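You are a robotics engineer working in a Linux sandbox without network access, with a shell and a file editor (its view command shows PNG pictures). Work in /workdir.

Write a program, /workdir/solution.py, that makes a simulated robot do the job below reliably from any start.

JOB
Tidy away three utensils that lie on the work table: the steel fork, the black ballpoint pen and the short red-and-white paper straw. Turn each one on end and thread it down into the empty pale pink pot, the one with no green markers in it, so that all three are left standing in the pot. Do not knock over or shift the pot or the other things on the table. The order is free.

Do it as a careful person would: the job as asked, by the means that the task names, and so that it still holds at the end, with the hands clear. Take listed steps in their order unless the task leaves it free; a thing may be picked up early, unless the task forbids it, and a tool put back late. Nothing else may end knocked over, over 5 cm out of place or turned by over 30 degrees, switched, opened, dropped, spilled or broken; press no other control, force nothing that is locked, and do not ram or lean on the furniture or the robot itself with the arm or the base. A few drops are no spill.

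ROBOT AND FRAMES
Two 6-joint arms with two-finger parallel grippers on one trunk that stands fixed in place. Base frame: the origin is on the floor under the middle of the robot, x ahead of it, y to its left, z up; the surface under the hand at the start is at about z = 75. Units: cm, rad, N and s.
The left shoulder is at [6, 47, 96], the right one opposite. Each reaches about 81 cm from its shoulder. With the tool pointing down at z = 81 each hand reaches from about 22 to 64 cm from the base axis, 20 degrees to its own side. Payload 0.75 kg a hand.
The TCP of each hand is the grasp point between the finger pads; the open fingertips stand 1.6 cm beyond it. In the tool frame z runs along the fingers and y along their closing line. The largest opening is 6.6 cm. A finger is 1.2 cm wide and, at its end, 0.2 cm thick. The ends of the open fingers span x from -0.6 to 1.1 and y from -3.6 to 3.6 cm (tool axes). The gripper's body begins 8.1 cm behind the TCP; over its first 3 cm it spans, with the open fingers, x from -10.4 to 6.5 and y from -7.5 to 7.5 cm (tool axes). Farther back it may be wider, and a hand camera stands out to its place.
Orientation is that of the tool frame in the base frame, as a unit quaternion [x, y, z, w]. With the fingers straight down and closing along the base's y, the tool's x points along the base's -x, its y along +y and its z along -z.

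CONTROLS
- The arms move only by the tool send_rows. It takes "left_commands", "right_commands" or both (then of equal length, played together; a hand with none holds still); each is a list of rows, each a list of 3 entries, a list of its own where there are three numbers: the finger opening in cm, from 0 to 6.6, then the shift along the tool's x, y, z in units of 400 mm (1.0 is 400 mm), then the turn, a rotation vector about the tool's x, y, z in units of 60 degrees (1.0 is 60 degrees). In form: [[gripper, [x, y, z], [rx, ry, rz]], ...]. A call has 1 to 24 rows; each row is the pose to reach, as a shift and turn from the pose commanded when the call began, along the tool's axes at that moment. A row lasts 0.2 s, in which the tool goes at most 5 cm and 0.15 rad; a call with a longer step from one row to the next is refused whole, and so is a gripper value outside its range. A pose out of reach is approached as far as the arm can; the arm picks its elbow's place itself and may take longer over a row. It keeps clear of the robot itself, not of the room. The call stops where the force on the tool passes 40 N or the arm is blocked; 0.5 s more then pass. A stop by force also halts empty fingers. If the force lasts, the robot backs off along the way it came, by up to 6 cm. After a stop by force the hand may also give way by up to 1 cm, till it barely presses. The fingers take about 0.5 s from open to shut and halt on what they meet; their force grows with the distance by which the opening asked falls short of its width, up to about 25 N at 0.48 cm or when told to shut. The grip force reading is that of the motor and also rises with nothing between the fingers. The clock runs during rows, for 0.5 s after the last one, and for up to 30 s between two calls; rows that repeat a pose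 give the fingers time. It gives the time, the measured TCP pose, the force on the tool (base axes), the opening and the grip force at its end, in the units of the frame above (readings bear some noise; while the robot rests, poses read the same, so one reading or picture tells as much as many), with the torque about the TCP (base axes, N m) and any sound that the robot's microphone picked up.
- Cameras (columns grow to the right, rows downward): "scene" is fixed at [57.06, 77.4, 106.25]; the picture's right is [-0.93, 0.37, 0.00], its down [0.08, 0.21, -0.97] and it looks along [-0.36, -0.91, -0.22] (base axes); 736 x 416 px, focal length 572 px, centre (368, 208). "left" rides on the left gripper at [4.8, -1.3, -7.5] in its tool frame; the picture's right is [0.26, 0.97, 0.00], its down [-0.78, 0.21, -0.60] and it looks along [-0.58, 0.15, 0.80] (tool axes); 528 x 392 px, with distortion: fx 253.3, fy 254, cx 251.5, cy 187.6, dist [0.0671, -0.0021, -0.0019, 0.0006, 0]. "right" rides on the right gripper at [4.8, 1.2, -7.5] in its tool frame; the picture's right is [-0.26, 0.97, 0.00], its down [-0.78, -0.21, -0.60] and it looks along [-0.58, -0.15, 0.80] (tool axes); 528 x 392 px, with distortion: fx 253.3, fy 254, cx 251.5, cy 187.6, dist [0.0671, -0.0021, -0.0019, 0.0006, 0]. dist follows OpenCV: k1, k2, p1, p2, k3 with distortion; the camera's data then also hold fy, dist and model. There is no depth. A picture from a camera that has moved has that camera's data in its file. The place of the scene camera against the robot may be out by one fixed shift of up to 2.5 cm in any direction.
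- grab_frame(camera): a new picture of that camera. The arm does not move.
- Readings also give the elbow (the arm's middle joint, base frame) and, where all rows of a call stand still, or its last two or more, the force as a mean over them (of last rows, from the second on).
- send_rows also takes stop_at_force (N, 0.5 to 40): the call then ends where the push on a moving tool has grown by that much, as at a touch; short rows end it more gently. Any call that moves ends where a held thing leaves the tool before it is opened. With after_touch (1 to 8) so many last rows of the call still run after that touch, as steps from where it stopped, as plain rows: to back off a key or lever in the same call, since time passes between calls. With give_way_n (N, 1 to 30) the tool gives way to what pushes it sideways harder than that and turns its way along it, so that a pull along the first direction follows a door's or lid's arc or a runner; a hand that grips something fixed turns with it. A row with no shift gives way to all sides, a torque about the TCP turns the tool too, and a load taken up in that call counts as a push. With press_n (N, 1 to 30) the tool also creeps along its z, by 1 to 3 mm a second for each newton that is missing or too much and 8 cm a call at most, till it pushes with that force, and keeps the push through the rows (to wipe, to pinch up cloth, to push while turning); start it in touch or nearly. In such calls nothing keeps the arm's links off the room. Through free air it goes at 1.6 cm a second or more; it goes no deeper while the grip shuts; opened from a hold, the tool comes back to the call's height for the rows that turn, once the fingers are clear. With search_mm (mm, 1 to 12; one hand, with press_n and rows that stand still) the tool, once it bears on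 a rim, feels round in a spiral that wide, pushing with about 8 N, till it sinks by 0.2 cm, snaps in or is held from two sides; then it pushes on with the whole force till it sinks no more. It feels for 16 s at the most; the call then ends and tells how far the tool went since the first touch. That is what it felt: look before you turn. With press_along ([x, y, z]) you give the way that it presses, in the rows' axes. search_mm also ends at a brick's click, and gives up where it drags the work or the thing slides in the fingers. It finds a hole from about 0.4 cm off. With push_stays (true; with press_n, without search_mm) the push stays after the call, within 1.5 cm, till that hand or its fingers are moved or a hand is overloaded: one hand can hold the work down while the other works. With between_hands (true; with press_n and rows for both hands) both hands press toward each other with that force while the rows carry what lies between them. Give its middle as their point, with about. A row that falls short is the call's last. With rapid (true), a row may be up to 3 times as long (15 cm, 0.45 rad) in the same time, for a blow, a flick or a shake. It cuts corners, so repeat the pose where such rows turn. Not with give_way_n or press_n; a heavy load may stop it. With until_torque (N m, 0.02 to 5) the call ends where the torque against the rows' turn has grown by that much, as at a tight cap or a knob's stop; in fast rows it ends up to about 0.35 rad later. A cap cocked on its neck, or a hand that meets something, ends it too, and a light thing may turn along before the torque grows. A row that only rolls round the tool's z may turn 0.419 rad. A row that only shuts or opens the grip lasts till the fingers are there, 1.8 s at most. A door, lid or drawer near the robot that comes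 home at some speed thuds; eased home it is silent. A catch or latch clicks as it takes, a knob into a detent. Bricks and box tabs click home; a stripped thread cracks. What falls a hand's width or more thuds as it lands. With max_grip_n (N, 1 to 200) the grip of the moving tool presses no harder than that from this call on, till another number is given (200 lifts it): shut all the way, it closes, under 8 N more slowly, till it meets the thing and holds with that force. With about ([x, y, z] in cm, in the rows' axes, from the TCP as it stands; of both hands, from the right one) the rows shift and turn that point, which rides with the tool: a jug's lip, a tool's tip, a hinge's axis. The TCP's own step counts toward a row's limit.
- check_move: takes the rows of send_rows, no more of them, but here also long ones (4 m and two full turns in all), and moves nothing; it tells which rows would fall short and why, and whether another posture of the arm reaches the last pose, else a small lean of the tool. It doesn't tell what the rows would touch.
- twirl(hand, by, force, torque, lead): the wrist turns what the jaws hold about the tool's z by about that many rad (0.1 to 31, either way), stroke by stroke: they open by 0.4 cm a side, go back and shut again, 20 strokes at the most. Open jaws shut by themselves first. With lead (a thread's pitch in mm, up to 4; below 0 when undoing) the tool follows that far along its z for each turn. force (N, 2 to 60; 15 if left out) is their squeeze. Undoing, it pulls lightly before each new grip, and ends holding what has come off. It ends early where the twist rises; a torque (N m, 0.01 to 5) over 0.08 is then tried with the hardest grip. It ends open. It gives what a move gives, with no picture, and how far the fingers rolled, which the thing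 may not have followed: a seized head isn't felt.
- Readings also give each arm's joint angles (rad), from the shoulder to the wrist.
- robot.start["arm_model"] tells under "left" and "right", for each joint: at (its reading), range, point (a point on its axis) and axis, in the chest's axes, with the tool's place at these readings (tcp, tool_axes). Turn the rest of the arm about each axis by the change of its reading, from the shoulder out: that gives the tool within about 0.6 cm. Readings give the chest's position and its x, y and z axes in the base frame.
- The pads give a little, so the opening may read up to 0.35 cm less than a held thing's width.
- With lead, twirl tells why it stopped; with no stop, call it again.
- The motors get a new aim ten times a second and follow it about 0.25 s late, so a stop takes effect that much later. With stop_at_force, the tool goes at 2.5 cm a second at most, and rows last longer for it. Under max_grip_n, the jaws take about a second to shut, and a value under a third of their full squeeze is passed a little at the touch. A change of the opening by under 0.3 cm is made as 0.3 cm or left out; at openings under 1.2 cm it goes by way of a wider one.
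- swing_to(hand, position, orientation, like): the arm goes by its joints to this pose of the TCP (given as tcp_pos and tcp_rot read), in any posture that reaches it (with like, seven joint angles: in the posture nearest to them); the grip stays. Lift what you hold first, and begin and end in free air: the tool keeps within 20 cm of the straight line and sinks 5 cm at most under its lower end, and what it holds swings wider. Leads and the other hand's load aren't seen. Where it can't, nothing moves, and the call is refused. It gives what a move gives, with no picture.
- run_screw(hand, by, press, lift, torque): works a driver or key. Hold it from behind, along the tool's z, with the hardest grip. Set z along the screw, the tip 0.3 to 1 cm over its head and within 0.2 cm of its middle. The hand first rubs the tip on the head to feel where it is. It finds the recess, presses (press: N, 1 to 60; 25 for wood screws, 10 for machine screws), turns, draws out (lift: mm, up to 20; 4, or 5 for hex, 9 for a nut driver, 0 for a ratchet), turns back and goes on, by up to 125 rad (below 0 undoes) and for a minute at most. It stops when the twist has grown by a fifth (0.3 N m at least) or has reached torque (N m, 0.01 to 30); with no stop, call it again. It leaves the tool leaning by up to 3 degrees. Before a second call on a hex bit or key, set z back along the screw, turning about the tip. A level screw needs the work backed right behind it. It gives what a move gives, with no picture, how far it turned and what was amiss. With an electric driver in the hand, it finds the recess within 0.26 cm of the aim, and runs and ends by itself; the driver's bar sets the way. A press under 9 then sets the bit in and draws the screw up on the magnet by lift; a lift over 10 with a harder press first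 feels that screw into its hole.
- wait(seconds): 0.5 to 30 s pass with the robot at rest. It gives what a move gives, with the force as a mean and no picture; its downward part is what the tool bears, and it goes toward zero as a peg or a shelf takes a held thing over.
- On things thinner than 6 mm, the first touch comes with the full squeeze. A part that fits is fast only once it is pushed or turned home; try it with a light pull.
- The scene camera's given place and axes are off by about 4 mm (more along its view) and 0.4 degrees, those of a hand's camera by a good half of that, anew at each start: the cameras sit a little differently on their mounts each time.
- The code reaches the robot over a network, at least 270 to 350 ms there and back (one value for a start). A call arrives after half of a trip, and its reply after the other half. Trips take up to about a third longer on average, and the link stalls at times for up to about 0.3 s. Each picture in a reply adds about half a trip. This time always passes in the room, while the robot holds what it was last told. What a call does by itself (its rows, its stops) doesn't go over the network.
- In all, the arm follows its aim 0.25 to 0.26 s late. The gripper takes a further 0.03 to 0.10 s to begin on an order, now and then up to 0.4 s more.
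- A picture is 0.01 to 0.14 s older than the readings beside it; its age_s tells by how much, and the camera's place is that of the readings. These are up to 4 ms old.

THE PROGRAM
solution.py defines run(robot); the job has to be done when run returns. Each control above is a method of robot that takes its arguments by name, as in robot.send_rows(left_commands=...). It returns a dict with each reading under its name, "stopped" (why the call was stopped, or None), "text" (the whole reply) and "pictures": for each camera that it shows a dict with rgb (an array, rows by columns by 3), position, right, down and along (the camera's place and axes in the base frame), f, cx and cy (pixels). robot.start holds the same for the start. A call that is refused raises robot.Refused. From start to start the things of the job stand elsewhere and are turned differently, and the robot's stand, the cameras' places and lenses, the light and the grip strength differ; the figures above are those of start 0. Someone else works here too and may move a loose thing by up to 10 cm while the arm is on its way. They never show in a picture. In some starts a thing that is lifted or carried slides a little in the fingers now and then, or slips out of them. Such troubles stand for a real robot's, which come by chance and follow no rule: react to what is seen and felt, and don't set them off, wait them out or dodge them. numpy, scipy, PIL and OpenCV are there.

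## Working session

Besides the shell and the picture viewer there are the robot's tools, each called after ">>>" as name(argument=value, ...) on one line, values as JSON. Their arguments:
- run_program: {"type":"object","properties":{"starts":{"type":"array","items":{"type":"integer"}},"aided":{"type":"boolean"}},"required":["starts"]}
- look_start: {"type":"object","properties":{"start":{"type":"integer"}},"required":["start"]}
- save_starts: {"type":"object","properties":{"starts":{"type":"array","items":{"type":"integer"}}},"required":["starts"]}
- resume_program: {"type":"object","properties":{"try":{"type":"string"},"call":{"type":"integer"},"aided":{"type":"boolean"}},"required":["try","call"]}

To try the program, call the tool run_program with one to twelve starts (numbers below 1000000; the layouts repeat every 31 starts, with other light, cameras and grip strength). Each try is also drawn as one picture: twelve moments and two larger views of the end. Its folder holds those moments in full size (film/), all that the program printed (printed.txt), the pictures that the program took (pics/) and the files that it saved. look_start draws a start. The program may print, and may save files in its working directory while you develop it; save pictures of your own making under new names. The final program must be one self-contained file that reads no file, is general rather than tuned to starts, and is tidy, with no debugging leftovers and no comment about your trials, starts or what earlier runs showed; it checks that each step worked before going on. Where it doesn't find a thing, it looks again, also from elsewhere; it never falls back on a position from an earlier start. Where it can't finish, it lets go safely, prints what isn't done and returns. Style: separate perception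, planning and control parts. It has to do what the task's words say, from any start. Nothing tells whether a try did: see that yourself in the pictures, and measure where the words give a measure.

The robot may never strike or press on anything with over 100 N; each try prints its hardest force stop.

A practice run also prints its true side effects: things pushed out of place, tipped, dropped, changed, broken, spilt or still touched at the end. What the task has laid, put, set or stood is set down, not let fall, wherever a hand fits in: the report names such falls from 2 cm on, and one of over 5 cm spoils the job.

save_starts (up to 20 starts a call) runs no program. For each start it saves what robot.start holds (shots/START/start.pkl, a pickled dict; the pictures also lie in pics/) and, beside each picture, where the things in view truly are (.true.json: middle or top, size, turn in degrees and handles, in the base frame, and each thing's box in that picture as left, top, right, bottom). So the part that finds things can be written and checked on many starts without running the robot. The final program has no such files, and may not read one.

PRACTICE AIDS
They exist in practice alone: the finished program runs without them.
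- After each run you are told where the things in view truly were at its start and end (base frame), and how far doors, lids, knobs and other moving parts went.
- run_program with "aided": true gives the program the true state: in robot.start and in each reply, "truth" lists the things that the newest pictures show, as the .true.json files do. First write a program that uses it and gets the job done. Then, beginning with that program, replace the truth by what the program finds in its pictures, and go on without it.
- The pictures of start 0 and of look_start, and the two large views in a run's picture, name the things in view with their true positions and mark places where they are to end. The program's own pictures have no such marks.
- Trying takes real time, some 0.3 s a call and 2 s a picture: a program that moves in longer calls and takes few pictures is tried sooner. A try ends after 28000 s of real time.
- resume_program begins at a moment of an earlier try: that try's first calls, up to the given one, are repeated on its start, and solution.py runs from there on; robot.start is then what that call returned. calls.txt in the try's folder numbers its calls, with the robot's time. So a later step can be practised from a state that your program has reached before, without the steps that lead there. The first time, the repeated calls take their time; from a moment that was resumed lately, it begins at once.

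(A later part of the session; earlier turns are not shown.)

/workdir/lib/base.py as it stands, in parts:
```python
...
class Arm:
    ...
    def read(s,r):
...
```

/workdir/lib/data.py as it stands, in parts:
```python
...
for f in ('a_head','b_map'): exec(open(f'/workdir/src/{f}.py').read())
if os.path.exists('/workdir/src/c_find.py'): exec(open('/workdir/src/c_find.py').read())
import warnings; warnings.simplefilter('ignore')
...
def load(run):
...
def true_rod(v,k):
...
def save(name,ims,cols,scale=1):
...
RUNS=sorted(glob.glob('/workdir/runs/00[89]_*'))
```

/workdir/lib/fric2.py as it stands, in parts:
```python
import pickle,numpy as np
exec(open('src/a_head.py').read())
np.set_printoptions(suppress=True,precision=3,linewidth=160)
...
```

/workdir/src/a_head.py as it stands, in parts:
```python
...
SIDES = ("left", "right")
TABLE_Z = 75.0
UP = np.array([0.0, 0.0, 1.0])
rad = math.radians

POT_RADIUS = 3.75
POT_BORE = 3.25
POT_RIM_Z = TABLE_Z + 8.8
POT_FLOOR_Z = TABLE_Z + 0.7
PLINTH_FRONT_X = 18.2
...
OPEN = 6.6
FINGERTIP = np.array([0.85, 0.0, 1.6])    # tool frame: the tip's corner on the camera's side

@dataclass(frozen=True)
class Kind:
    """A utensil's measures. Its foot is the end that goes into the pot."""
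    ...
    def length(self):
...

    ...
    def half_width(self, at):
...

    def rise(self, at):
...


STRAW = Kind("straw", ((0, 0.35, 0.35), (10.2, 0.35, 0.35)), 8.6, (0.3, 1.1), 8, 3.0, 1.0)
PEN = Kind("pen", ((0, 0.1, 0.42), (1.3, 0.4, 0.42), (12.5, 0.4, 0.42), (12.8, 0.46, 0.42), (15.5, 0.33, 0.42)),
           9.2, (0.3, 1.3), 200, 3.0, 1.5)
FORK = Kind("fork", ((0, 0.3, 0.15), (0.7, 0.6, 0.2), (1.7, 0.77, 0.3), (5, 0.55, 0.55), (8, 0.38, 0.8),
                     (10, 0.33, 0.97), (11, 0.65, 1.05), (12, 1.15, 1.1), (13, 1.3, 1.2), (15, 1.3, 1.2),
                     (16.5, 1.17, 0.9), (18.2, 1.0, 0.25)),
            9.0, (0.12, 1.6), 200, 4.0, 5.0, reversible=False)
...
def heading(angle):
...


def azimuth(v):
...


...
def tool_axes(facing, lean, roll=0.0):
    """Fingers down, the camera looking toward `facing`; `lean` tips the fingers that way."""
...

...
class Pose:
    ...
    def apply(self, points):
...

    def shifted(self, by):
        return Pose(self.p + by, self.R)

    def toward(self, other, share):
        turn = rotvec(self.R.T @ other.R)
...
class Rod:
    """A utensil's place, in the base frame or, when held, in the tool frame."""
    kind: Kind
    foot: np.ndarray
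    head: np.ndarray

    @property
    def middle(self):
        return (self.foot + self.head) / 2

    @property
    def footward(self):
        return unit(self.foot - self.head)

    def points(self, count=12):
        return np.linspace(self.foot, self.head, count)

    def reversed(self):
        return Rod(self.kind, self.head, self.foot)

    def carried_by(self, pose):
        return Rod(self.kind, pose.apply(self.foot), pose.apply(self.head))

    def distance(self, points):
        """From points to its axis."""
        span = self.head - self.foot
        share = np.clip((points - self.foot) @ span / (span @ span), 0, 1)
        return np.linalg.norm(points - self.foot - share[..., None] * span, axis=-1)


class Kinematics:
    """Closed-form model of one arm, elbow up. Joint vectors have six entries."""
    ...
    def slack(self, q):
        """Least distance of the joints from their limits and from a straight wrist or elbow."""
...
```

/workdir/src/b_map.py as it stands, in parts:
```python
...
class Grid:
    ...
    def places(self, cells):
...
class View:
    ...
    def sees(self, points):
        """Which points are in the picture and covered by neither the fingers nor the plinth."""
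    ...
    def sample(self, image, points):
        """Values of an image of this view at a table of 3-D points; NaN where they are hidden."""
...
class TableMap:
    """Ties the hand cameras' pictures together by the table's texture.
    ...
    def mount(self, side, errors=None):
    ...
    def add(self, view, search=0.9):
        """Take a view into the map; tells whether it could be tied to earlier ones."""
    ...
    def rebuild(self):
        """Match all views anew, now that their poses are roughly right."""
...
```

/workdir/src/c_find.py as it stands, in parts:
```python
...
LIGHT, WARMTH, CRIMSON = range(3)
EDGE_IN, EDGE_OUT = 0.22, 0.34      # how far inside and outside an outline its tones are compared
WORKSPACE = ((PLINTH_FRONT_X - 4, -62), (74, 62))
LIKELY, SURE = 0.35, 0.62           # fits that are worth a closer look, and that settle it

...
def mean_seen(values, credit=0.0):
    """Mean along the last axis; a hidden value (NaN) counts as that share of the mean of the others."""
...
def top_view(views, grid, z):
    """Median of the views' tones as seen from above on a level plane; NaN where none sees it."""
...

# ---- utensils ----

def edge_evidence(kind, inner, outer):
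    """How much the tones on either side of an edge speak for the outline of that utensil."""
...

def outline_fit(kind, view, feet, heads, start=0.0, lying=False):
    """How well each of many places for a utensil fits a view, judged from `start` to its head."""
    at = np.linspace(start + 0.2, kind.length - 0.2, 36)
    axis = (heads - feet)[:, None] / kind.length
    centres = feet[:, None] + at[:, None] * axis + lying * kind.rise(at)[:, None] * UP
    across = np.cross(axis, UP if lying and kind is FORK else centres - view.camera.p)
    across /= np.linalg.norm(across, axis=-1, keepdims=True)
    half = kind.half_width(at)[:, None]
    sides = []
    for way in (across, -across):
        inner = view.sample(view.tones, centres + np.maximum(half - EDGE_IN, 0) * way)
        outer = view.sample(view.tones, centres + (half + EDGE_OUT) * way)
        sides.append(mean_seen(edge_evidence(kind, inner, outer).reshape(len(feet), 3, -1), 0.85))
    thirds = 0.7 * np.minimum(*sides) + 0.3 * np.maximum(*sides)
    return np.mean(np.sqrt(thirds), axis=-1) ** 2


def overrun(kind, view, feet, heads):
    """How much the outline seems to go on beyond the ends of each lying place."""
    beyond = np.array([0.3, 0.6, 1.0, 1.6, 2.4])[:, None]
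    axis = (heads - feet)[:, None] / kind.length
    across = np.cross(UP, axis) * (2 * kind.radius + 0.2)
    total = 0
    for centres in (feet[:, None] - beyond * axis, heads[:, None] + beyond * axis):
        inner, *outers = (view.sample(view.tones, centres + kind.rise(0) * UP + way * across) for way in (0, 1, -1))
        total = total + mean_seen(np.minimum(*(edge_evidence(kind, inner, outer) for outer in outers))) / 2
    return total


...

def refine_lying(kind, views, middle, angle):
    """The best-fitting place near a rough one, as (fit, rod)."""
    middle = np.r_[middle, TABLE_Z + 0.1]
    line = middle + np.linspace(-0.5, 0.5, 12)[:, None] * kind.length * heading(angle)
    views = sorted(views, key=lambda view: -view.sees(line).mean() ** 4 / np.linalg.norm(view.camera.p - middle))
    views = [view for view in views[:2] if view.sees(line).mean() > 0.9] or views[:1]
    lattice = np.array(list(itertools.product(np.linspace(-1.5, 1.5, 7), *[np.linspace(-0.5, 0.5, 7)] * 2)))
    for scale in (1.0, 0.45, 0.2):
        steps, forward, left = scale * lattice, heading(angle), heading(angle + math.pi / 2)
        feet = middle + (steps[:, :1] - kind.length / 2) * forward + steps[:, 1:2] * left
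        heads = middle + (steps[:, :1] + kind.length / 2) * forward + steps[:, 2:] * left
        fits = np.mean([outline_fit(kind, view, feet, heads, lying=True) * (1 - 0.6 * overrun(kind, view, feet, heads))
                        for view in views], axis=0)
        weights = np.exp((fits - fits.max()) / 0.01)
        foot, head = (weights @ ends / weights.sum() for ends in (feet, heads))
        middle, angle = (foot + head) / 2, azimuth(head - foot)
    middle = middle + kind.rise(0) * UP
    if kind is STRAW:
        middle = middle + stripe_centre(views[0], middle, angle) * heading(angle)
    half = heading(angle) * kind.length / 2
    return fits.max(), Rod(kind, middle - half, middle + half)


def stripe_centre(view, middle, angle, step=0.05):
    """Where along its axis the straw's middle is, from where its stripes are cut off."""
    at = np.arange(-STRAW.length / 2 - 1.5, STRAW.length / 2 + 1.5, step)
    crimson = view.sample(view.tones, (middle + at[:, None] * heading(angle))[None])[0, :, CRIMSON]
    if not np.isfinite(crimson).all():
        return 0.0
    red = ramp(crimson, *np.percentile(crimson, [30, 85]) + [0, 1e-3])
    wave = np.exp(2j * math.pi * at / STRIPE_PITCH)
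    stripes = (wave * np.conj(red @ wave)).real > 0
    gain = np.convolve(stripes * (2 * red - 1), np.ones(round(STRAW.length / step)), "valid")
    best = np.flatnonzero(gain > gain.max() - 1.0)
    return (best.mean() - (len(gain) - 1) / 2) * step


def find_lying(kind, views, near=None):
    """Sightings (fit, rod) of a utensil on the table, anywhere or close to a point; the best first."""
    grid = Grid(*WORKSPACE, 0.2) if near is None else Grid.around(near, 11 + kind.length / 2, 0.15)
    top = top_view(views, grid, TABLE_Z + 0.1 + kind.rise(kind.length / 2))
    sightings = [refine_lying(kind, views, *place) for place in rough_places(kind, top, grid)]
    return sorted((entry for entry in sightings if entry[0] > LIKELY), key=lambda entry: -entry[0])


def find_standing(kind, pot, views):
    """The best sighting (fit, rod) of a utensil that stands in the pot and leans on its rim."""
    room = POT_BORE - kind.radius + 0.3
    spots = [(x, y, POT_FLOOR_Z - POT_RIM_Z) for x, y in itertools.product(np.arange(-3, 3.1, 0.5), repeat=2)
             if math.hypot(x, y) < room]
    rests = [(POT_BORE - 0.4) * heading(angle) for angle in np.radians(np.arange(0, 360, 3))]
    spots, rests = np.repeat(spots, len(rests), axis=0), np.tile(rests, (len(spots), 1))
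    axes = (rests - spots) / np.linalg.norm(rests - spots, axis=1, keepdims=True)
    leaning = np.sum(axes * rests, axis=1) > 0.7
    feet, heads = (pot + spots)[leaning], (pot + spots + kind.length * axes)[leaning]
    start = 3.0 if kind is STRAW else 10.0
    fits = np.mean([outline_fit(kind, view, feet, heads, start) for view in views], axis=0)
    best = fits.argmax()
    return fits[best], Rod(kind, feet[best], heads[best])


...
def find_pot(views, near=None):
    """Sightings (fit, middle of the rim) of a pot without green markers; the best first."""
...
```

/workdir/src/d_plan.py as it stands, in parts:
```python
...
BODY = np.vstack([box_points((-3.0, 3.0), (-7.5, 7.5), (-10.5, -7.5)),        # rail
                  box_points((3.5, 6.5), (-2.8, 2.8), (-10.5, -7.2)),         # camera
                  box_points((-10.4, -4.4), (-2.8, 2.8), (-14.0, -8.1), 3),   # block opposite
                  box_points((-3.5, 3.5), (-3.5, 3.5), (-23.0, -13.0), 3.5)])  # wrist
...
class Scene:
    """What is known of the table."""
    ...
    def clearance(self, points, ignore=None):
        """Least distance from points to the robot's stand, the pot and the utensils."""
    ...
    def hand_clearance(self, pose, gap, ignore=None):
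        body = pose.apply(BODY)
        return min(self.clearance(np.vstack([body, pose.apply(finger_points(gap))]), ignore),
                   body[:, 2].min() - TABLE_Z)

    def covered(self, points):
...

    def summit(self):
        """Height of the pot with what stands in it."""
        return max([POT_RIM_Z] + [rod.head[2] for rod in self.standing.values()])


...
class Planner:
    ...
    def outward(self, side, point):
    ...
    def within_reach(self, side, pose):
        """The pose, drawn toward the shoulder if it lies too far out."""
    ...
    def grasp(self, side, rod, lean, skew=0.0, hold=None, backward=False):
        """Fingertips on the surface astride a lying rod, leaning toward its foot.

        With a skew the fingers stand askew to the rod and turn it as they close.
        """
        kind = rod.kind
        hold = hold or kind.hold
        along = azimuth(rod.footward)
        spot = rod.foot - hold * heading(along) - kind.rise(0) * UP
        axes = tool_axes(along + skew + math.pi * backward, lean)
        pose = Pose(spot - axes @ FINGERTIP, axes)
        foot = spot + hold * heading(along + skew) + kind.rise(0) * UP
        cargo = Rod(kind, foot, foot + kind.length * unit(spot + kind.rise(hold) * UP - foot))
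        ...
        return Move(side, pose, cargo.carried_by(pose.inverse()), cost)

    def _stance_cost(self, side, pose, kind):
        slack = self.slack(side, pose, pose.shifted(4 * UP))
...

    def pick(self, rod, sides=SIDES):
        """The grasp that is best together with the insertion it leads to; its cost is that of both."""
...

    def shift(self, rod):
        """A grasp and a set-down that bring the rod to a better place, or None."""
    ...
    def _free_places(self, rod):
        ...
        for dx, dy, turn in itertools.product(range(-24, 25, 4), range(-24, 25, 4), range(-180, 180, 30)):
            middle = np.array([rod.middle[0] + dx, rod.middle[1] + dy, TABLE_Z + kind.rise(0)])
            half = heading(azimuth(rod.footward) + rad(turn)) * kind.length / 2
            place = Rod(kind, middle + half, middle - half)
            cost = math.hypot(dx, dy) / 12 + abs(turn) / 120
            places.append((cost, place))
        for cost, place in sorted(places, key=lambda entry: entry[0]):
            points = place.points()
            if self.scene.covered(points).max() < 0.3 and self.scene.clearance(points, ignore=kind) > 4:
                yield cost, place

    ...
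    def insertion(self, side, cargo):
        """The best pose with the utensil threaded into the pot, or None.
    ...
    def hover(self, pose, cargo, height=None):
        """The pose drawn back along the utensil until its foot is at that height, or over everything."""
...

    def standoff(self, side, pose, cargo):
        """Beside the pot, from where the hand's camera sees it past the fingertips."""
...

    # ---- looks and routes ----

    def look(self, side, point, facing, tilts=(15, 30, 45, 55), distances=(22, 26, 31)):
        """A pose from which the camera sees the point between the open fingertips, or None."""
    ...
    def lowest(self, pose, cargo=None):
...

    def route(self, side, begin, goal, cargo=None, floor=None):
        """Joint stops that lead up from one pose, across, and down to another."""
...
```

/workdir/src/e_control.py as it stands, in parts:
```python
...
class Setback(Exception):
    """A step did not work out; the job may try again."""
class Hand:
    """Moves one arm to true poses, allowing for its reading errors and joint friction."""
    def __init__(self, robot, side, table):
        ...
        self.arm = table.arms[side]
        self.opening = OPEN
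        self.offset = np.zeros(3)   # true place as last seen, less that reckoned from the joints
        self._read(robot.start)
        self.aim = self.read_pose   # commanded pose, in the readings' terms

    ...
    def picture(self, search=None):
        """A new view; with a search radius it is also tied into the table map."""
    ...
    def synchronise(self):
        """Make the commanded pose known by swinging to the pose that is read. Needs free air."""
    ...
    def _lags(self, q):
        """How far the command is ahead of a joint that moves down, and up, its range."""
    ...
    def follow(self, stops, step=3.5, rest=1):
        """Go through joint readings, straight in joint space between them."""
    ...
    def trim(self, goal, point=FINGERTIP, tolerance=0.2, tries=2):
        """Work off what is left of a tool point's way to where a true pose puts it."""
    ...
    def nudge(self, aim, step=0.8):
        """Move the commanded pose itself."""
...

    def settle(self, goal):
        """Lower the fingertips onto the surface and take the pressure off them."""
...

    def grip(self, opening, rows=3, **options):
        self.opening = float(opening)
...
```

View /workdir/v/a.png

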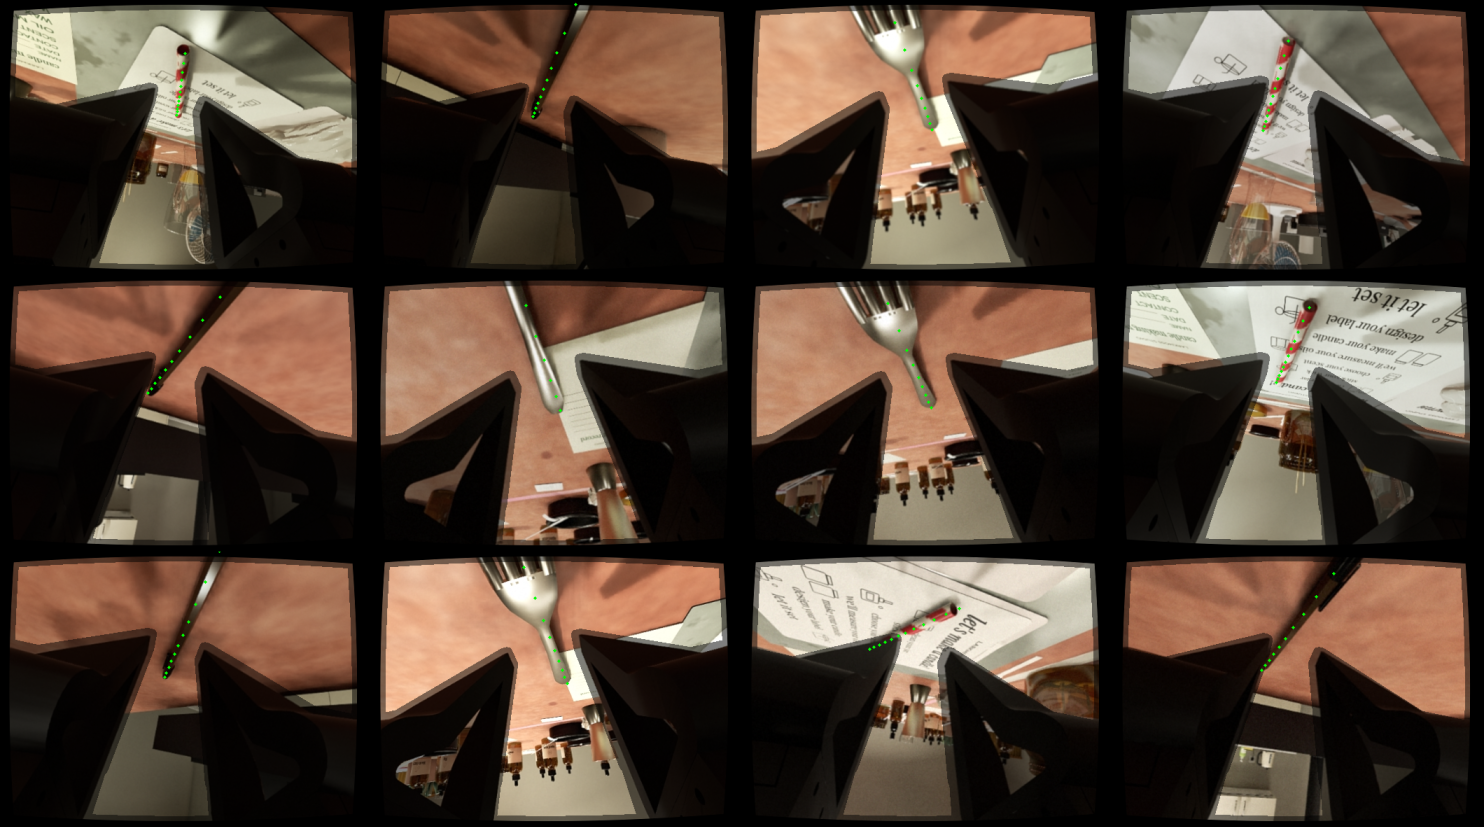

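```bash
cd /workdir; python - <<'E'
s=open('src/c_find.py').read()
a=s.index('def outline_fit('); b=s.index('def overrun(')
s=s[:a]+'''def outline_evidence(kind, view, feet, heads, start=0.0, lying=True):
    """Edge evidence by side, place and station, from `start` to the head, for many places of a utensil."""
    at = np.linspace(start + 0.2, kind.length - 0.2, 36)
    axis = (heads - feet)[:, None] / kind.length
    centres = feet[:, None] + at[:, None] * axis + lying * (kind.rise(at) - kind.rise(0))[:, None] * UP
    across = np.cross(axis, UP if lying and kind is FORK else centres - view.camera.p)
    across /= np.linalg.norm(across, axis=-1, keepdims=True)
    half = kind.half_width(at)[:, None]
    return np.array([edge_evidence(kind, view.sample(view.tones, centres + np.maximum(half - EDGE_IN, 0) * way),
                                   view.sample(view.tones, centres + (half + EDGE_OUT) * way))
                     for way in (across, -across)])


def outline_fit(kind, view, feet, heads, **options):
    """How well each place fits a view: both edges have to show, in each third of the length."""
    sides = mean_seen(outline_evidence(kind, view, feet, heads, **options).reshape(2, len(feet), 3, -1), 0.85)
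    return np.mean(np.sqrt(0.7 * sides.min(axis=0) + 0.3 * sides.max(axis=0)), axis=-1) ** 2


def displaced(rod, steps):
    """Feet and heads of a lying rod after steps (along it, foot sideways, head sideways)."""
    along = -rod.footward
    left = np.cross(UP, along)
    return (rod.foot + steps[:, :1] * along + steps[:, 1:2] * left,
            rod.head + steps[:, :1] * along + steps[:, 2:] * left)


'''+s[b:]
s=s.replace("centres + kind.rise(0) * UP + way * across","centres + way * across")
a=s.index('def refine_lying('); b=s.index('def stripe_centre(')
s=s[:a]+'''def refine_lying(rod, views):
    """The best-fitting place near a rough one, as (fit, rod)."""
    kind, line = rod.kind, rod.points()
    views = sorted(views, key=lambda view: -view.sees(line).mean() ** 4 / np.linalg.norm(view.camera.p - rod.middle))
    views = [view for view in views[:2] if view.sees(line).mean() > 0.9] or views[:1]
    for scale in (1.0, 0.45, 0.2):
        feet, heads = displaced(rod, scale * SEARCH_STEPS)
        fits = np.mean([outline_fit(kind, view, feet, heads) * (1 - 0.6 * overrun(kind, view, feet, heads))
                        for view in views], axis=0)
        weights = np.exp((fits - fits.max()) / 0.01)
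        foot, head = (np.average(ends, axis=0, weights=weights) for ends in (feet, heads))
        rod = Rod.lying(kind, (foot + head) / 2, azimuth(head - foot))
    if kind is STRAW:
        rod = rod.shifted(stripe_centre(views[0], rod) * rod.footward)
    return fits.max(), rod


'''+s[b:]
s=s.replace('''def stripe_centre(view, middle, angle, step=0.05):
    """Where along its axis the straw's middle is, from where its stripes are cut off."""''','''def stripe_centre(view, rod, step=0.05):
    """How far footward of the rod's middle that of the straw is, from where its stripes are cut off."""''')
s=s.replace("(middle + at[:, None] * heading(angle))[None]","(rod.middle + at[:, None] * rod.footward)[None]")
s=s.replace("top_view(views, grid, TABLE_Z + 0.1 + kind.rise(kind.length / 2))","top_view(views, grid, SURFACE_Z + kind.rise(kind.length / 2))")
s=s.replace("refine_lying(kind, views, *place)","refine_lying(Rod.lying(kind, *place), views)")
s=s.replace('''def find_standing(''','''def still_there(rod, view):
    """Whether the part of a lying rod's place that a view shows still holds it."""
    ways = [rod, rod.reversed()] if rod.kind.reversible else [rod]
    evidence = [outline_evidence(rod.kind, view, *displaced(way, SEARCH_STEPS * [0.5, 1.2, 1.2])) for way in ways]
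    return max(mean_seen(np.concatenate(sides, axis=-1), 1.0).max() for sides in evidence) > 0.55


def find_standing(''')
s=s.replace('''    room = POT_BORE - kind.radius + 0.3
    spots = [(x, y, POT_FLOOR_Z - POT_RIM_Z) for x, y in itertools.product(np.arange(-3, 3.1, 0.5), repeat=2)
             if math.hypot(x, y) < room]''','''    spots = [(x, y, POT_FLOOR_Z - POT_RIM_Z) for x, y in itertools.product(np.arange(-3, 3.1, 0.5), repeat=2)
             if math.hypot(x, y) < POT_BORE - 0.6]''')
s=s.replace("feet, heads, start) for view","feet, heads, start=start, lying=False) for view")
s=s.replace('''LIKELY, SURE''','''SEARCH_STEPS = np.array(list(itertools.product(np.linspace(-1.5, 1.5, 7), *[np.linspace(-0.5, 0.5, 7)] * 2)))
LIKELY, SURE''',1)
s=s.replace('''# ---- utensils ----''','''def find_clutter(views):
    """Over TableMap.AREA: 1 where there is no bare table, thin things aside."""
    top = top_view(views, TableMap.AREA, TABLE_Z)
    warm = top[top[..., WARMTH] > np.nanmedian(top[..., WARMTH]) - 0.1]
    step = top - np.median(warm, axis=0)
    bare = ((step > (-0.9, -0.22, -0.2)) & (step < (0.6, 0.4, 0.3))).all(axis=-1)
    block = np.ones((3, 3), np.uint8)
    return cv2.dilate(cv2.morphologyEx(np.uint8(~bare), cv2.MORPH_OPEN, block), block)


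# ---- utensils ----''')
open('src/c_find.py','w').write(s)

s=open('src/a_head.py').read()
s=s.replace("TABLE_Z = 75.0\n","TABLE_Z = 75.0\nSURFACE_Z = TABLE_Z + 0.1       # between the bare table and the cards on it\nCLUTTER_Z = TABLE_Z + 3.4       # top of the low things that lie about\n")
s=s.replace('''    head: np.ndarray

''','''    head: np.ndarray

    @classmethod
    def lying(cls, kind, middle, angle):
        """On the table, its head toward that azimuth."""
        middle = np.array([middle[0], middle[1], SURFACE_Z + kind.rise(0)])
        return cls(kind, middle - heading(angle) * kind.length / 2, middle + heading(angle) * kind.length / 2)

''')
s=s.replace('''    def carried_by(self''','''    def shifted(self, by):
        return Rod(self.kind, self.foot + by, self.head + by)

    def carried_by(self''')
s=s.replace('''@dataclass
class Pose:''','''def lowest_tip(axes):
    """The lower corner of the fingertips, in the tool frame, for a tool that is turned so."""
    return FINGERTIP * [axes[2, 0] < 0, 1, 1]


@dataclass
class Pose:''')
open('src/a_head.py','w').write(s)

s=open('src/d_plan.py').read()
s=s.replace('''        body = pose.apply(BODY)
        return min(self.clearance(''','''        body = pose.apply(BODY)
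        if np.any(self.covered(body) * (body[:, 2] < CLUTTER_Z + 0.6)):
            return 0.0
        return min(self.clearance(''')
s=s.replace('''        pose = Pose(spot - axes @ FINGERTIP, axes)
        foot =''','''        pose = Pose(spot - axes @ lowest_tip(axes), axes)
        foot =''')
s=s.replace('''            middle = np.array([rod.middle[0] + dx, rod.middle[1] + dy, TABLE_Z + kind.rise(0)])
            half = heading(azimuth(rod.footward) + rad(turn)) * kind.length / 2
            place = Rod(kind, middle + half, middle - half)
            cost = math.hypot(dx, dy) / 12 + abs(turn) / 120
            places.append((cost, place))
''','''            place = Rod.lying(kind, rod.middle + (dx, dy, 0), azimuth(-rod.footward) + rad(turn))
            places.append((math.hypot(dx, dy) / 12 + abs(turn) / 120, place))
''')
s=s.replace("if self.scene.covered(points).max() < 0.3 and","if not self.scene.covered(points).any() and")
a=s.index('    def standoff('); b=s.index('    # ---- looks and routes')
s=s[:a]+'''    def standoff(self, side, pose, cargo, target=None):
        """Near the pot, from where the camera sees its place, or another target, beside the utensil."""
        target = self.scene.pot if target is None else target
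        axes = tool_axes(azimuth(pose.R[:, 2]) + math.pi, -rad(25))
        eye = self.table.mount(side).p
        sight = axes @ (np.array([1.6, math.copysign(3.5, eye[1]), 1.6]) - eye)
        height = self.scene.summit() + 2.5 + (axes @ (eye - cargo.foot))[2]
        return Pose(target + sight * (height - POT_RIM_Z) / sight[2] - axes @ eye, axes)

'''+s[b:]
s=s.replace('''    def _stance_cost(''','''    def lift(self, pose, cargo):
        """Poses that raise a grasped rod, drawing it out from under the plinth first."""
        rod = cargo.carried_by(pose)
        under = PLINTH_FRONT_X + 1.5 - min(rod.foot[0], rod.head[0])
        if under <= 0:
            return [pose.shifted(3 * UP)]
        out = under * heading(0)
        return [pose.shifted(0.4 * UP), pose.shifted(out + 0.4 * UP), pose.shifted(out + 3 * UP)]

    def _stance_cost(''')
s=s.replace('''    def shift(self, rod):''','''    def fetch(self, rod):
        """The grasp to make, with a set-down pose if the rod has to be laid elsewhere first; or None."""
        grasp = self.pick(rod)
        if grasp is None or grasp.cost > self.SHIFT_COST + 4:
            shift = self.shift(rod)
            if shift and (grasp is None or shift[0].cost < grasp.cost):
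                return shift
        return grasp and (grasp, None)

    def shift(self, rod):''')
s=s.replace('''    def summit(self):''','''    def move_pot(self, centre):
        """Put the pot, with what stands in it, where it is seen."""
        self.standing = {kind: rod.shifted(centre - self.pot) for kind, rod in self.standing.items()}
        self.pot = centre

    def summit(self):''')
open('src/d_plan.py','w').write(s.rstrip('\n')+'\n')

s=open('src/e_control.py').read()
a=s.index('    def settle('); b=s.index('    def grip(')
s=s[:a]+'''    def touch_down(self, goal, step=0.15):
        """Feel for the surface under the fingertips in small steps, then ease them off it."""
        tip = lowest_tip(goal.R)
        self.line(goal.shifted(0.55 * UP), step=0.6)
        while self.pose.apply(tip)[2] > goal.apply(tip)[2] - 0.6:
            before = self.read_pose.apply(tip)[2]
            self.nudge(self.aim.shifted(-step * UP))
            if before - self.read_pose.apply(tip)[2] < 0.35 * step:
                break
        if self.pose.apply(tip)[2] > goal.apply(tip)[2] + 0.7:
            raise Setback("the fingers came down on something")
        self._ease(tip)

    def _ease(self, tip, rise=0.1):
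        """Leave the big joints to their friction and raise the tip a hair with the wrist."""
        low, high = self._lags(self.q)
        heights = [self.arm.pose(self.q + change).apply(tip)[2] for change in 1e-3 * np.eye(7, 6, -1)]
        slopes = (np.array(heights[1:]) - heights[0]) / 1e-3 * [0, 0, 0, 1, 1, 0]
        turn = rise * slopes / max(slopes @ slopes, 25.0)
        lead = np.where(np.abs(turn) > 0.001, np.where(turn > 0, high, low), (low + high) / 2)
        self.nudge(self.arm.pose(self.q + turn + lead), step=3.0)

'''+s[b:]
s=s.replace('''        self.opening = OPEN
        self.offset''','''        self.opening = OPEN
        self.cargo = None           # the utensil it holds, in the tool frame
        self.offset''')
s=s.replace('''    def grip(self''','''    def holds(self):
        """Whether the finger gap is that of its utensil."""
        return self.cargo is not None and self.cargo.kind.gaps[0] < self.gap < self.cargo.kind.gaps[1]

    def grip(self''')
open('src/e_control.py','w').write(s)
E
cat > src/f_job.py <<'E'


# ============================================================================
# The job
# ============================================================================

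class Job:
    ORDER = (STRAW, PEN, FORK)      # the shortest first, while the fingers still have room at the rim
    TRIES = 5
    PARK = (28, 50, 106, 0, 0)      # x, y, z, facing and lean in degrees, for the left hand
    SURVEY = ((32, 42, 104, 0, -15), (32, 22, 104, 0, -20), (32, 3, 103, 0, -10), (44, 8, 101, -20, 5),
              (46, 22, 100, -90, -10), (42, 30, 102, -170, -30), (44, 24, 100, 80, -15))
    SURVEY_SHIFTS = ((0, 0), (5, 7), (-3, -5))

    def __init__(self, robot):
        arms = {side: Kinematics(robot.start, side) for side in SIDES}
        self.table = TableMap(robot.start, arms)
        self.hands = {side: Hand(robot, side, self.table) for side in SIDES}
        self.scene = Scene()
        self.planner = Planner(self.table, self.scene)
        self.out = set(SIDES)       # hands that are not parked
        self.leads = {}             # by kind: places that are worth a close look
        self.sweeps = 0

    # ---- getting about ----

    @staticmethod
    def station(side, x, y, z, facing, lean):
        mirror = 1 if side == "left" else -1
        return Pose(np.array([x, mirror * y, z], float), tool_axes(mirror * rad(facing), rad(lean)))

    def park(self, side):
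        if side in self.out:
            hand = self.hands[side]
            hand.follow(self.planner.route(side, hand.pose, self.station(side, *self.PARK)))
            self.out.discard(side)

    def go(self, side, goal, floor=None):
        """Take one hand to a pose, with the other one parked."""
        for other in self.out - {side}:
            self.park(other)
        self.out.add(side)
        hand = self.hands[side]
        hand.follow(self.planner.route(side, hand.pose, goal, hand.cargo, floor), step=2.5 if hand.cargo else 3.5)

    # ---- looking ----

    def look_from(self, side, pose, search=0.9):
        self.hands[side].opening = OPEN
        self.go(side, pose)
        return self.hands[side].picture(search)

    def looks(self, point, side=None, facing=None, **options):
        """Close views of a point, each from somewhere else; that hand and that direction first."""
        side = side or SIDES[point[1] < 0]
        sides = sorted(SIDES, key=lambda other: other != side)
        for side, swing in itertools.product(sides, (0, 70)):
            angle = self.planner.outward(side, point) if facing is None else facing
            pose = self.planner.look(side, point, angle + rad(swing), **options)
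            if pose is not None:
                yield self.look_from(side, pose)

    def survey(self):
        """Look the whole table over, each time from other places, and note what may be where."""
        dx, dy = self.SURVEY_SHIFTS[self.sweeps % len(self.SURVEY_SHIFTS)]
        views = [self.look_from(side, self.station(side, x + dx, y + dy, *rest), 0.9 if self.sweeps else 5.0)
                 for side in SIDES for x, y, *rest in self.SURVEY]
        if not self.sweeps:
            self.table.rebuild()
        self.sweeps += 1
        self.scene.clutter = find_clutter(views)
        for kind in self.ORDER:
            if kind not in self.scene.standing:
                self.leads[kind] = [rod for _, rod in find_lying(kind, views)[:4]]
                self.scene.lying.update({kind: rod for rod in self.leads[kind][:1]})
        for _, centre in find_pot(views):
            if any(self.sight_pot(view, centre) for view in itertools.islice(self.looks_into(centre), 2)):
                return
        self.scene.pot = None

    def looks_into(self, centre, side=None, facing=None):
        return self.looks(centre, side, facing, tilts=(0, 15, 30, 45))

    def sight_pot(self, view, near):
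        """Bring the pot's place up to date if the view shows it."""
        sightings = find_pot([view], near)
        if not sightings or sightings[0][0] < SURE:
            return False
        self.scene.move_pot(sightings[0][1])
        return True

    def inspect_pot(self, kinds, side=None, facing=None):
        """Look into the pot until these utensils have been seen standing in it; tells if they were."""
        unseen = set(kinds)
        for view in itertools.islice(self.looks_into(self.scene.pot, side, facing), 3):
            if self.sight_pot(view, self.scene.pot):
                for kind in unseen | set(self.scene.standing):
                    fit, rod = find_standing(kind, self.scene.pot, [view])
                    if fit > SURE:
                        self.scene.standing[kind] = rod
                        unseen.discard(kind)
            if not unseen:
                break
        for kind in unseen:
            self.scene.standing.pop(kind, None)
        return not unseen

    def confirm(self, rod):
        """A plan to fetch the utensil that close looks show at or near a place; or None."""
        kind = rod.kind
        for _ in range(3):
            plan = self.planner.fetch(rod)
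            side, facing = (plan[0].side, azimuth(-plan[0].pose.R[:, 0])) if plan else (None, None)
            spot = rod.middle - 0.15 * kind.length * heading(facing) if plan else rod.middle
            view = next(self.looks(spot, side, facing), None)
            sightings = find_lying(kind, [view], rod.middle) if view else []
            if not sightings:
                return None
            (fit, seen), expected = sightings[0], rod
            if fit > SURE and np.linalg.norm(seen.middle - expected.middle) < 2.5:
                self.scene.lying[kind] = seen
                return self.planner.fetch(seen)
            rod = seen
        return None

    def locate(self, kind):
        """A plan to fetch the utensil from where it lies now; None if it turns out to stand in the pot."""
        if not self.leads.get(kind) or self.scene.pot is None:
            self.survey()
        if self.scene.pot is None:
            raise Setback("the empty pot was not found")
        while self.leads[kind]:
            plan = self.confirm(self.leads[kind].pop(0))
            if plan:
                self.leads[kind] = [self.scene.lying[kind]]
                return plan
        self.scene.lying.pop(kind, None)
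        if not self.inspect_pot([kind]):
            raise Setback("it was not found where a hand can take it")
        return None

    # ---- handling ----

    def take(self, grasp):
        hand, kind = self.hands[grasp.side], grasp.cargo.kind
        above = grasp.pose.shifted(2.2 * UP)
        hand.opening = kind.opening
        self.go(grasp.side, grasp.pose.shifted(4 * UP), floor=TABLE_Z + 6)
        hand.line(above, step=1.0)
        hand.trim(above)
        if not still_there(self.scene.lying[kind], hand.picture()):
            raise Setback("it is no longer where it was seen")
        hand.touch_down(grasp.pose)
        hand.grip(0, rows=6, max_grip_n=kind.squeeze)
        along = grasp.cargo.footward
        miss = grasp.pose.apply(FINGERTIP) - hand.pose.apply(FINGERTIP)
        hand.cargo = grasp.cargo.shifted(along * (miss @ grasp.pose.R @ along))
        self.scene.lying.pop(kind)
        self.check_grip(hand)
        hand.line(*self.planner.lift(hand.pose, hand.cargo), step=1.0)
        self.check_grip(hand)

    @staticmethod
    def check_grip(hand):
        if not hand.holds():
            raise Setback("it is not between the fingers")

    def lay(self, hand, pose):
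        """Set the utensil down flat on the table."""
        kind = hand.cargo.kind
        self.go(hand.side, pose.shifted(3 * UP), floor=TABLE_Z + 6)
        hand.trim(pose.shifted(3 * UP))
        self.check_grip(hand)
        hand.touch_down(pose)
        hand.grip(kind.opening, rows=4)
        rod, hand.cargo = hand.cargo.carried_by(hand.pose), None
        self.scene.lying[kind] = Rod.lying(kind, rod.middle, azimuth(-rod.footward))
        self.leads[kind] = [self.scene.lying[kind]]
        hand.line(hand.pose.shifted(4 * UP), step=1.0)

    def aim(self, hand):
        """Carry the utensil upright to the pot, see where the pot is now, and plan the way in."""
        side, expected = hand.side, self.scene.pot
        move = self.planner.insertion(side, hand.cargo)
        for shift in ((0, 0, 0), (0, 7, 0), (0, -7, 0), (7, 0, 0), (-7, 0, 0)) if move else ():
            standoff = self.planner.standoff(side, move.pose, hand.cargo, expected + shift)
            if self.planner.slack(side, standoff) < 0:
                continue
            self.go(side, standoff)
            self.check_grip(hand)
            if self.sight_pot(hand.picture(), expected):
                if np.linalg.norm(self.scene.pot - expected) > 2:
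                    return self.aim(hand)
                return self.planner.insertion(side, hand.cargo)
        return None

    def thread(self, hand):
        """Thread the utensil down into the pot, let go, and see that it stands."""
        cargo = hand.cargo
        move = self.aim(hand)
        if move is None:
            raise Setback("no way into the pot was found")
        mouth = self.planner.hover(move.pose, cargo, POT_RIM_Z + 1.0)
        hand.line(self.planner.hover(move.pose, cargo).shifted(1.0 * UP), mouth)
        hand.trim(mouth, cargo.foot, 0.3)
        self.check_grip(hand)
        hand.line(move.pose, step=1.0)
        hand.grip(self.planner.RELEASE, rows=5)
        hand.cargo = None
        self.scene.standing[cargo.kind] = cargo.carried_by(hand.pose)
        self.leads[cargo.kind] = []
        hand.line(hand.pose.shifted(-6 * move.pose.R[:, 2] + 2 * UP))
        if not self.inspect_pot([cargo.kind], hand.side, azimuth(-move.pose.R[:, 0])):
            raise Setback("it is not seen standing in the pot")

    def recover(self, hand, grasp):
        """After a setback: back away upward, and lay down what is still held where it came from."""
        if hand.cargo and not hand.holds():
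            rod, hand.cargo = hand.cargo.carried_by(hand.pose), None
            self.leads[rod.kind] = [Rod.lying(rod.kind, rod.middle, azimuth(-rod.footward))]
            hand.grip(self.planner.RELEASE)
        hand.line(self.planner.clear_above(hand.side, hand.pose, hand.cargo))
        hand.synchronise()
        if hand.cargo:
            self.lay(hand, grasp.pose)

    def stow(self, kind):
        """One attempt at a utensil, or at laying it where it is easier to take."""
        plan = self.locate(kind)
        if plan:
            grasp, set_down = plan
            hand = self.hands[grasp.side]
            try:
                self.take(grasp)
                if set_down:
                    self.lay(hand, set_down)
                else:
                    self.thread(hand)
            except Setback:
                self.recover(hand, grasp)
                raise

    def run(self):
        for hand in sorted(self.hands.values(), key=lambda hand: -abs(hand.pose.p[1])):
            hand.synchronise()
            self.park(hand.side)
        for _ in range(2):
            for kind, _ in itertools.product(self.ORDER, range(self.TRIES)):
                try:
                    if kind not in self.scene.standing:
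                        self.stow(kind)
                except Setback as setback:
                    print(f"{kind.name}: {setback}")
            if len(self.scene.standing) == len(self.ORDER) and self.inspect_pot(self.ORDER):
                break
        for side in SIDES:
            self.park(side)
        missing = [kind.name for kind in self.ORDER if kind not in self.scene.standing]
        print(f"Not seen standing in the pot: {', '.join(missing)}." if missing else "All three stand in the pot.")


def run(robot):
    Job(robot).run()
E
python - <<'E'
s=open('/workdir/src/d_plan.py').read()
s=s.replace('''    def route(self''','''    def clear_above(self, side, pose, cargo=None):
        """The pose raised until hand and utensil are over the pot and all in it."""
        return self.within_reach(side, pose.shifted(max(0, self.scene.summit() + 2 - self.lowest(pose, cargo)) * UP))

    def route(self''')
open('/workdir/src/d_plan.py','w').write(s)
s=open('/workdir/src/f_job.py').read()
s=s.replace("SIDES[point[1] < 0]","SIDES[int(point[1] < 0)]")
open('/workdir/src/f_job.py','w').write(s)
E
cat > lib/t12.py <<'E'
exec(open('lib/data.py').read())
ims=[]; K={k.name:k for k in (STRAW,PEN,FORK)}
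for run in RUNS:
    V=load(run); c=find_clutter(V[:14]); ims.append(cv2.resize(c*200,None,fx=2.5,fy=2.5,interpolation=0))
    out=run[-7:]
    for i,v in enumerate(V):
        if v.e.get('tag')=='closed':
            k=K[v.e['kind']]; look,ab=V[i-2],V[i-1]; t=true_rod(look,k)
            f=find_lying(k,[look],t.middle); r=f[0][1]; n=np.cross(UP,r.footward)
            sc=lambda r: max(mean_seen(np.concatenate(outline_evidence(k,ab,*displaced(w,SEARCH_STEPS*[.5,1.2,1.2])),axis=-1),1.0).max() for w in ([r,r.reversed()] if k.reversible else [r]))
            out+=' | %s %.2f (%.2f %.2f %.2f %.2f)'%(k.name[0],sc(r),sc(r.shifted(2*n)),sc(r.shifted(-2*n)),sc(r.shifted(5*r.footward)),sc(r.shifted(-5*r.footward)))
    print(out)
save('a.png',ims,7)
E
python lib/t12.py; cat lib/plan_test.py
```

```text
_start0 | s 1.08 (0.00 0.00 0.86 0.82) | p 1.00 (0.22 0.03 0.99 0.79) | f 0.93 (0.50 0.21 0.46 0.73)
_start3 | s 1.17 (0.00 0.00 0.68 0.90) | p 1.00 (0.05 0.05 0.94 1.00) | f 0.89 (0.28 0.39 0.52 0.56) | f 0.99 (0.43 0.20 0.42 0.75)
start32 | s 1.12 (0.00 0.00 0.57 1.10) | p 0.95 (0.02 0.19 0.75 0.93) | f 0.90 (0.53 0.21 0.48 0.65)
start35 | s 1.20 (0.00 0.00 0.73 0.29) | p 1.00 (0.02 0.04 1.00 1.00) | f 0.90 (0.49 0.23 0.45 0.69) | f 0.91 (0.46 0.27 0.57 0.67)
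start36 | s 1.18 (0.00 0.00 0.89 0.25) | p 1.00 (0.03 0.08 0.98 1.00) | f 0.93 (0.27 0.42 0.48 0.75)
start37 | s 1.04 (0.00 0.00 0.75 0.91) | p 1.00 (0.01 0.05 1.00 1.00) | f 0.91 (0.20 0.20 0.47 0.67)
start38 | s 1.17 (0.00 0.00 1.05 0.64) | p 0.95 (0.04 0.29 0.75 1.00) | f 0.91 (0.25 0.42 0.45 0.70)
start41 | s 1.19 (0.00 0.00 0.94 0.71) | p 0.98 (0.05 0.01 0.68 1.00) | f 0.87 (0.29 0.43 0.59 0.50) | f 0.83 (0.37 0.17 0.50 0.73)
start47 | s 1.03 (0.00 0.00 0.86 0.69) | p 1.00 (0.01 0.02 0.68 1.00) | f 0.90 (0.29 0.37 0.59 0.58) | f 0.97 (0.44 0.18 0.36 0.72)
start48 | s 1.13 (0.00 0.00 1.00 0.62) | p 1.00 (0.01 0.02 1.00 1.00) | f 0.89 (0.27 0.39 0.62 0.48) | f 0.76 (0.44 0.30 0.45 0.65) | f 0.80 (0.43 0.46 0.50 0.73) | f 0.80 (0.50 0.48 0.50 0.77) | f 0.43 (0.22 0.49 0.38 0.26)
start51 | s 1.12 (0.00 0.00 0.60 1.05) | s 1.13 (0.00 0.00 0.95 0.77) | p 0.96 (0.07 0.03 0.68 0.99) | f 0.90 (0.32 0.36 0.46 0.70)
start56 | s 1.22 (0.00 0.00 1.20 0.64) | p 1.00 (0.03 0.04 1.00 0.82) | f 0.90 (0.43 0.22 0.50 0.69)
start57 | s 1.03 (0.00 0.00 0.94 0.65) | p 1.00 (0.03 0.04 1.00 0.67) | f 0.88 (0.54 0.18 0.46 0.71)
start61 | s 1.21 (0.00 0.00 1.28 0.71) | p 0.98 (0.03 0.06 1.00 0.76) | f 0.94 (0.31 0.12 0.46 0.61)
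import pickle,json,time,sys
for f in ('a_head','b_map','d_plan'): exec(open(f'src/{f}.py').read())
np.set_printoptions(suppress=True,precision=1,linewidth=160)
NAMES={'paper straw':STRAW,'ballpoint pen':PEN,'fork':FORK}
def truth(s):
    th={}
    for c in ['scene','left','right']:
        for t in json.load(open(f'shots/{s}/pics/000_{c}.true.json'))['things']: th.setdefault(t['name'],t)
    return th
def rod_of(t,k):
    c=np.array(t['centre'],float); u=heading(rad(t['yaw'])); c[2]=t['foot_top_z'][0]+k.foot_rise
    return Rod(k,c+u*k.length/2,c-u*k.length/2)
if __name__=='__main__':
  for s in range(31):
    st=pickle.load(open(f'shots/{s}/start.pkl','rb')); th=truth(s)
    arms={x:Kinematics(st,x) for x in SIDES}; table=TableMap(st,arms)
    sc=Scene(np.r_[th['pen pot']['centre'][:2],POT_RIM_Z],{k:rod_of(th[n],k) for n,k in NAMES.items()}); P=Planner(table,sc); out='%2d'%s
    for k in (STRAW,PEN,FORK):
        t=time.time(); g=P.pick(sc.lying[k])
        if not g or g.cost>P.SHIFT_COST+2:
            sh=P.shift(sc.lying[k])
            if sh and (not g or sh[0].cost<g.cost):
                new=sh[0].cargo.carried_by(sh[1]); new.head[2]=new.foot[2]; out+=' | SHIFT %s (%.1f<%.1f) %s cl%.1f'%(sh[0].side[0],sh[0].cost,g.cost if g else 99,new.middle[:2]-sc.lying[k].middle[:2],sc.hand_clearance(sh[0].pose,k.opening,k)); sc.lying[k]=new; g=P.pick(new)
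        if not g: out+=' | NONE '+k.name; continue
        rod=sc.lying.pop(k); i=P.insertion(g.side,g.cargo); r=g.cargo.carried_by(g.pose); ri=g.cargo.carried_by(i.pose)
        skew=math.degrees(math.asin(np.cross(rod.footward,heading(azimuth(r.footward)))[2]))
        h=azimuth(i.pose.R[:,2])
        out+=' | %s a%3.0f sk%3.0f c%4.1f cl%4.1f; h%4.0f b%2.0f c%4.1f cl%.1f %.1fs'%(g.side[0],math.degrees(math.asin(-g.pose.R[2,0])),skew,g.cost,sc.hand_clearance(g.pose,k.opening),math.degrees(h),math.degrees(math.acos(-i.pose.R[2,2])),i.cost,sc.hand_clearance(i.pose,2.6),time.time()-t)
        foot=sc.pot-(POT_BORE-k.radius)*heading(h); foot[2]=POT_FLOOR_Z+0.3; rim=sc.pot+(POT_BORE-k.radius)*heading(h)
        sc.standing[k]=Rod(k,foot,foot+k.length*unit(rim-foot))
    print(out)
```

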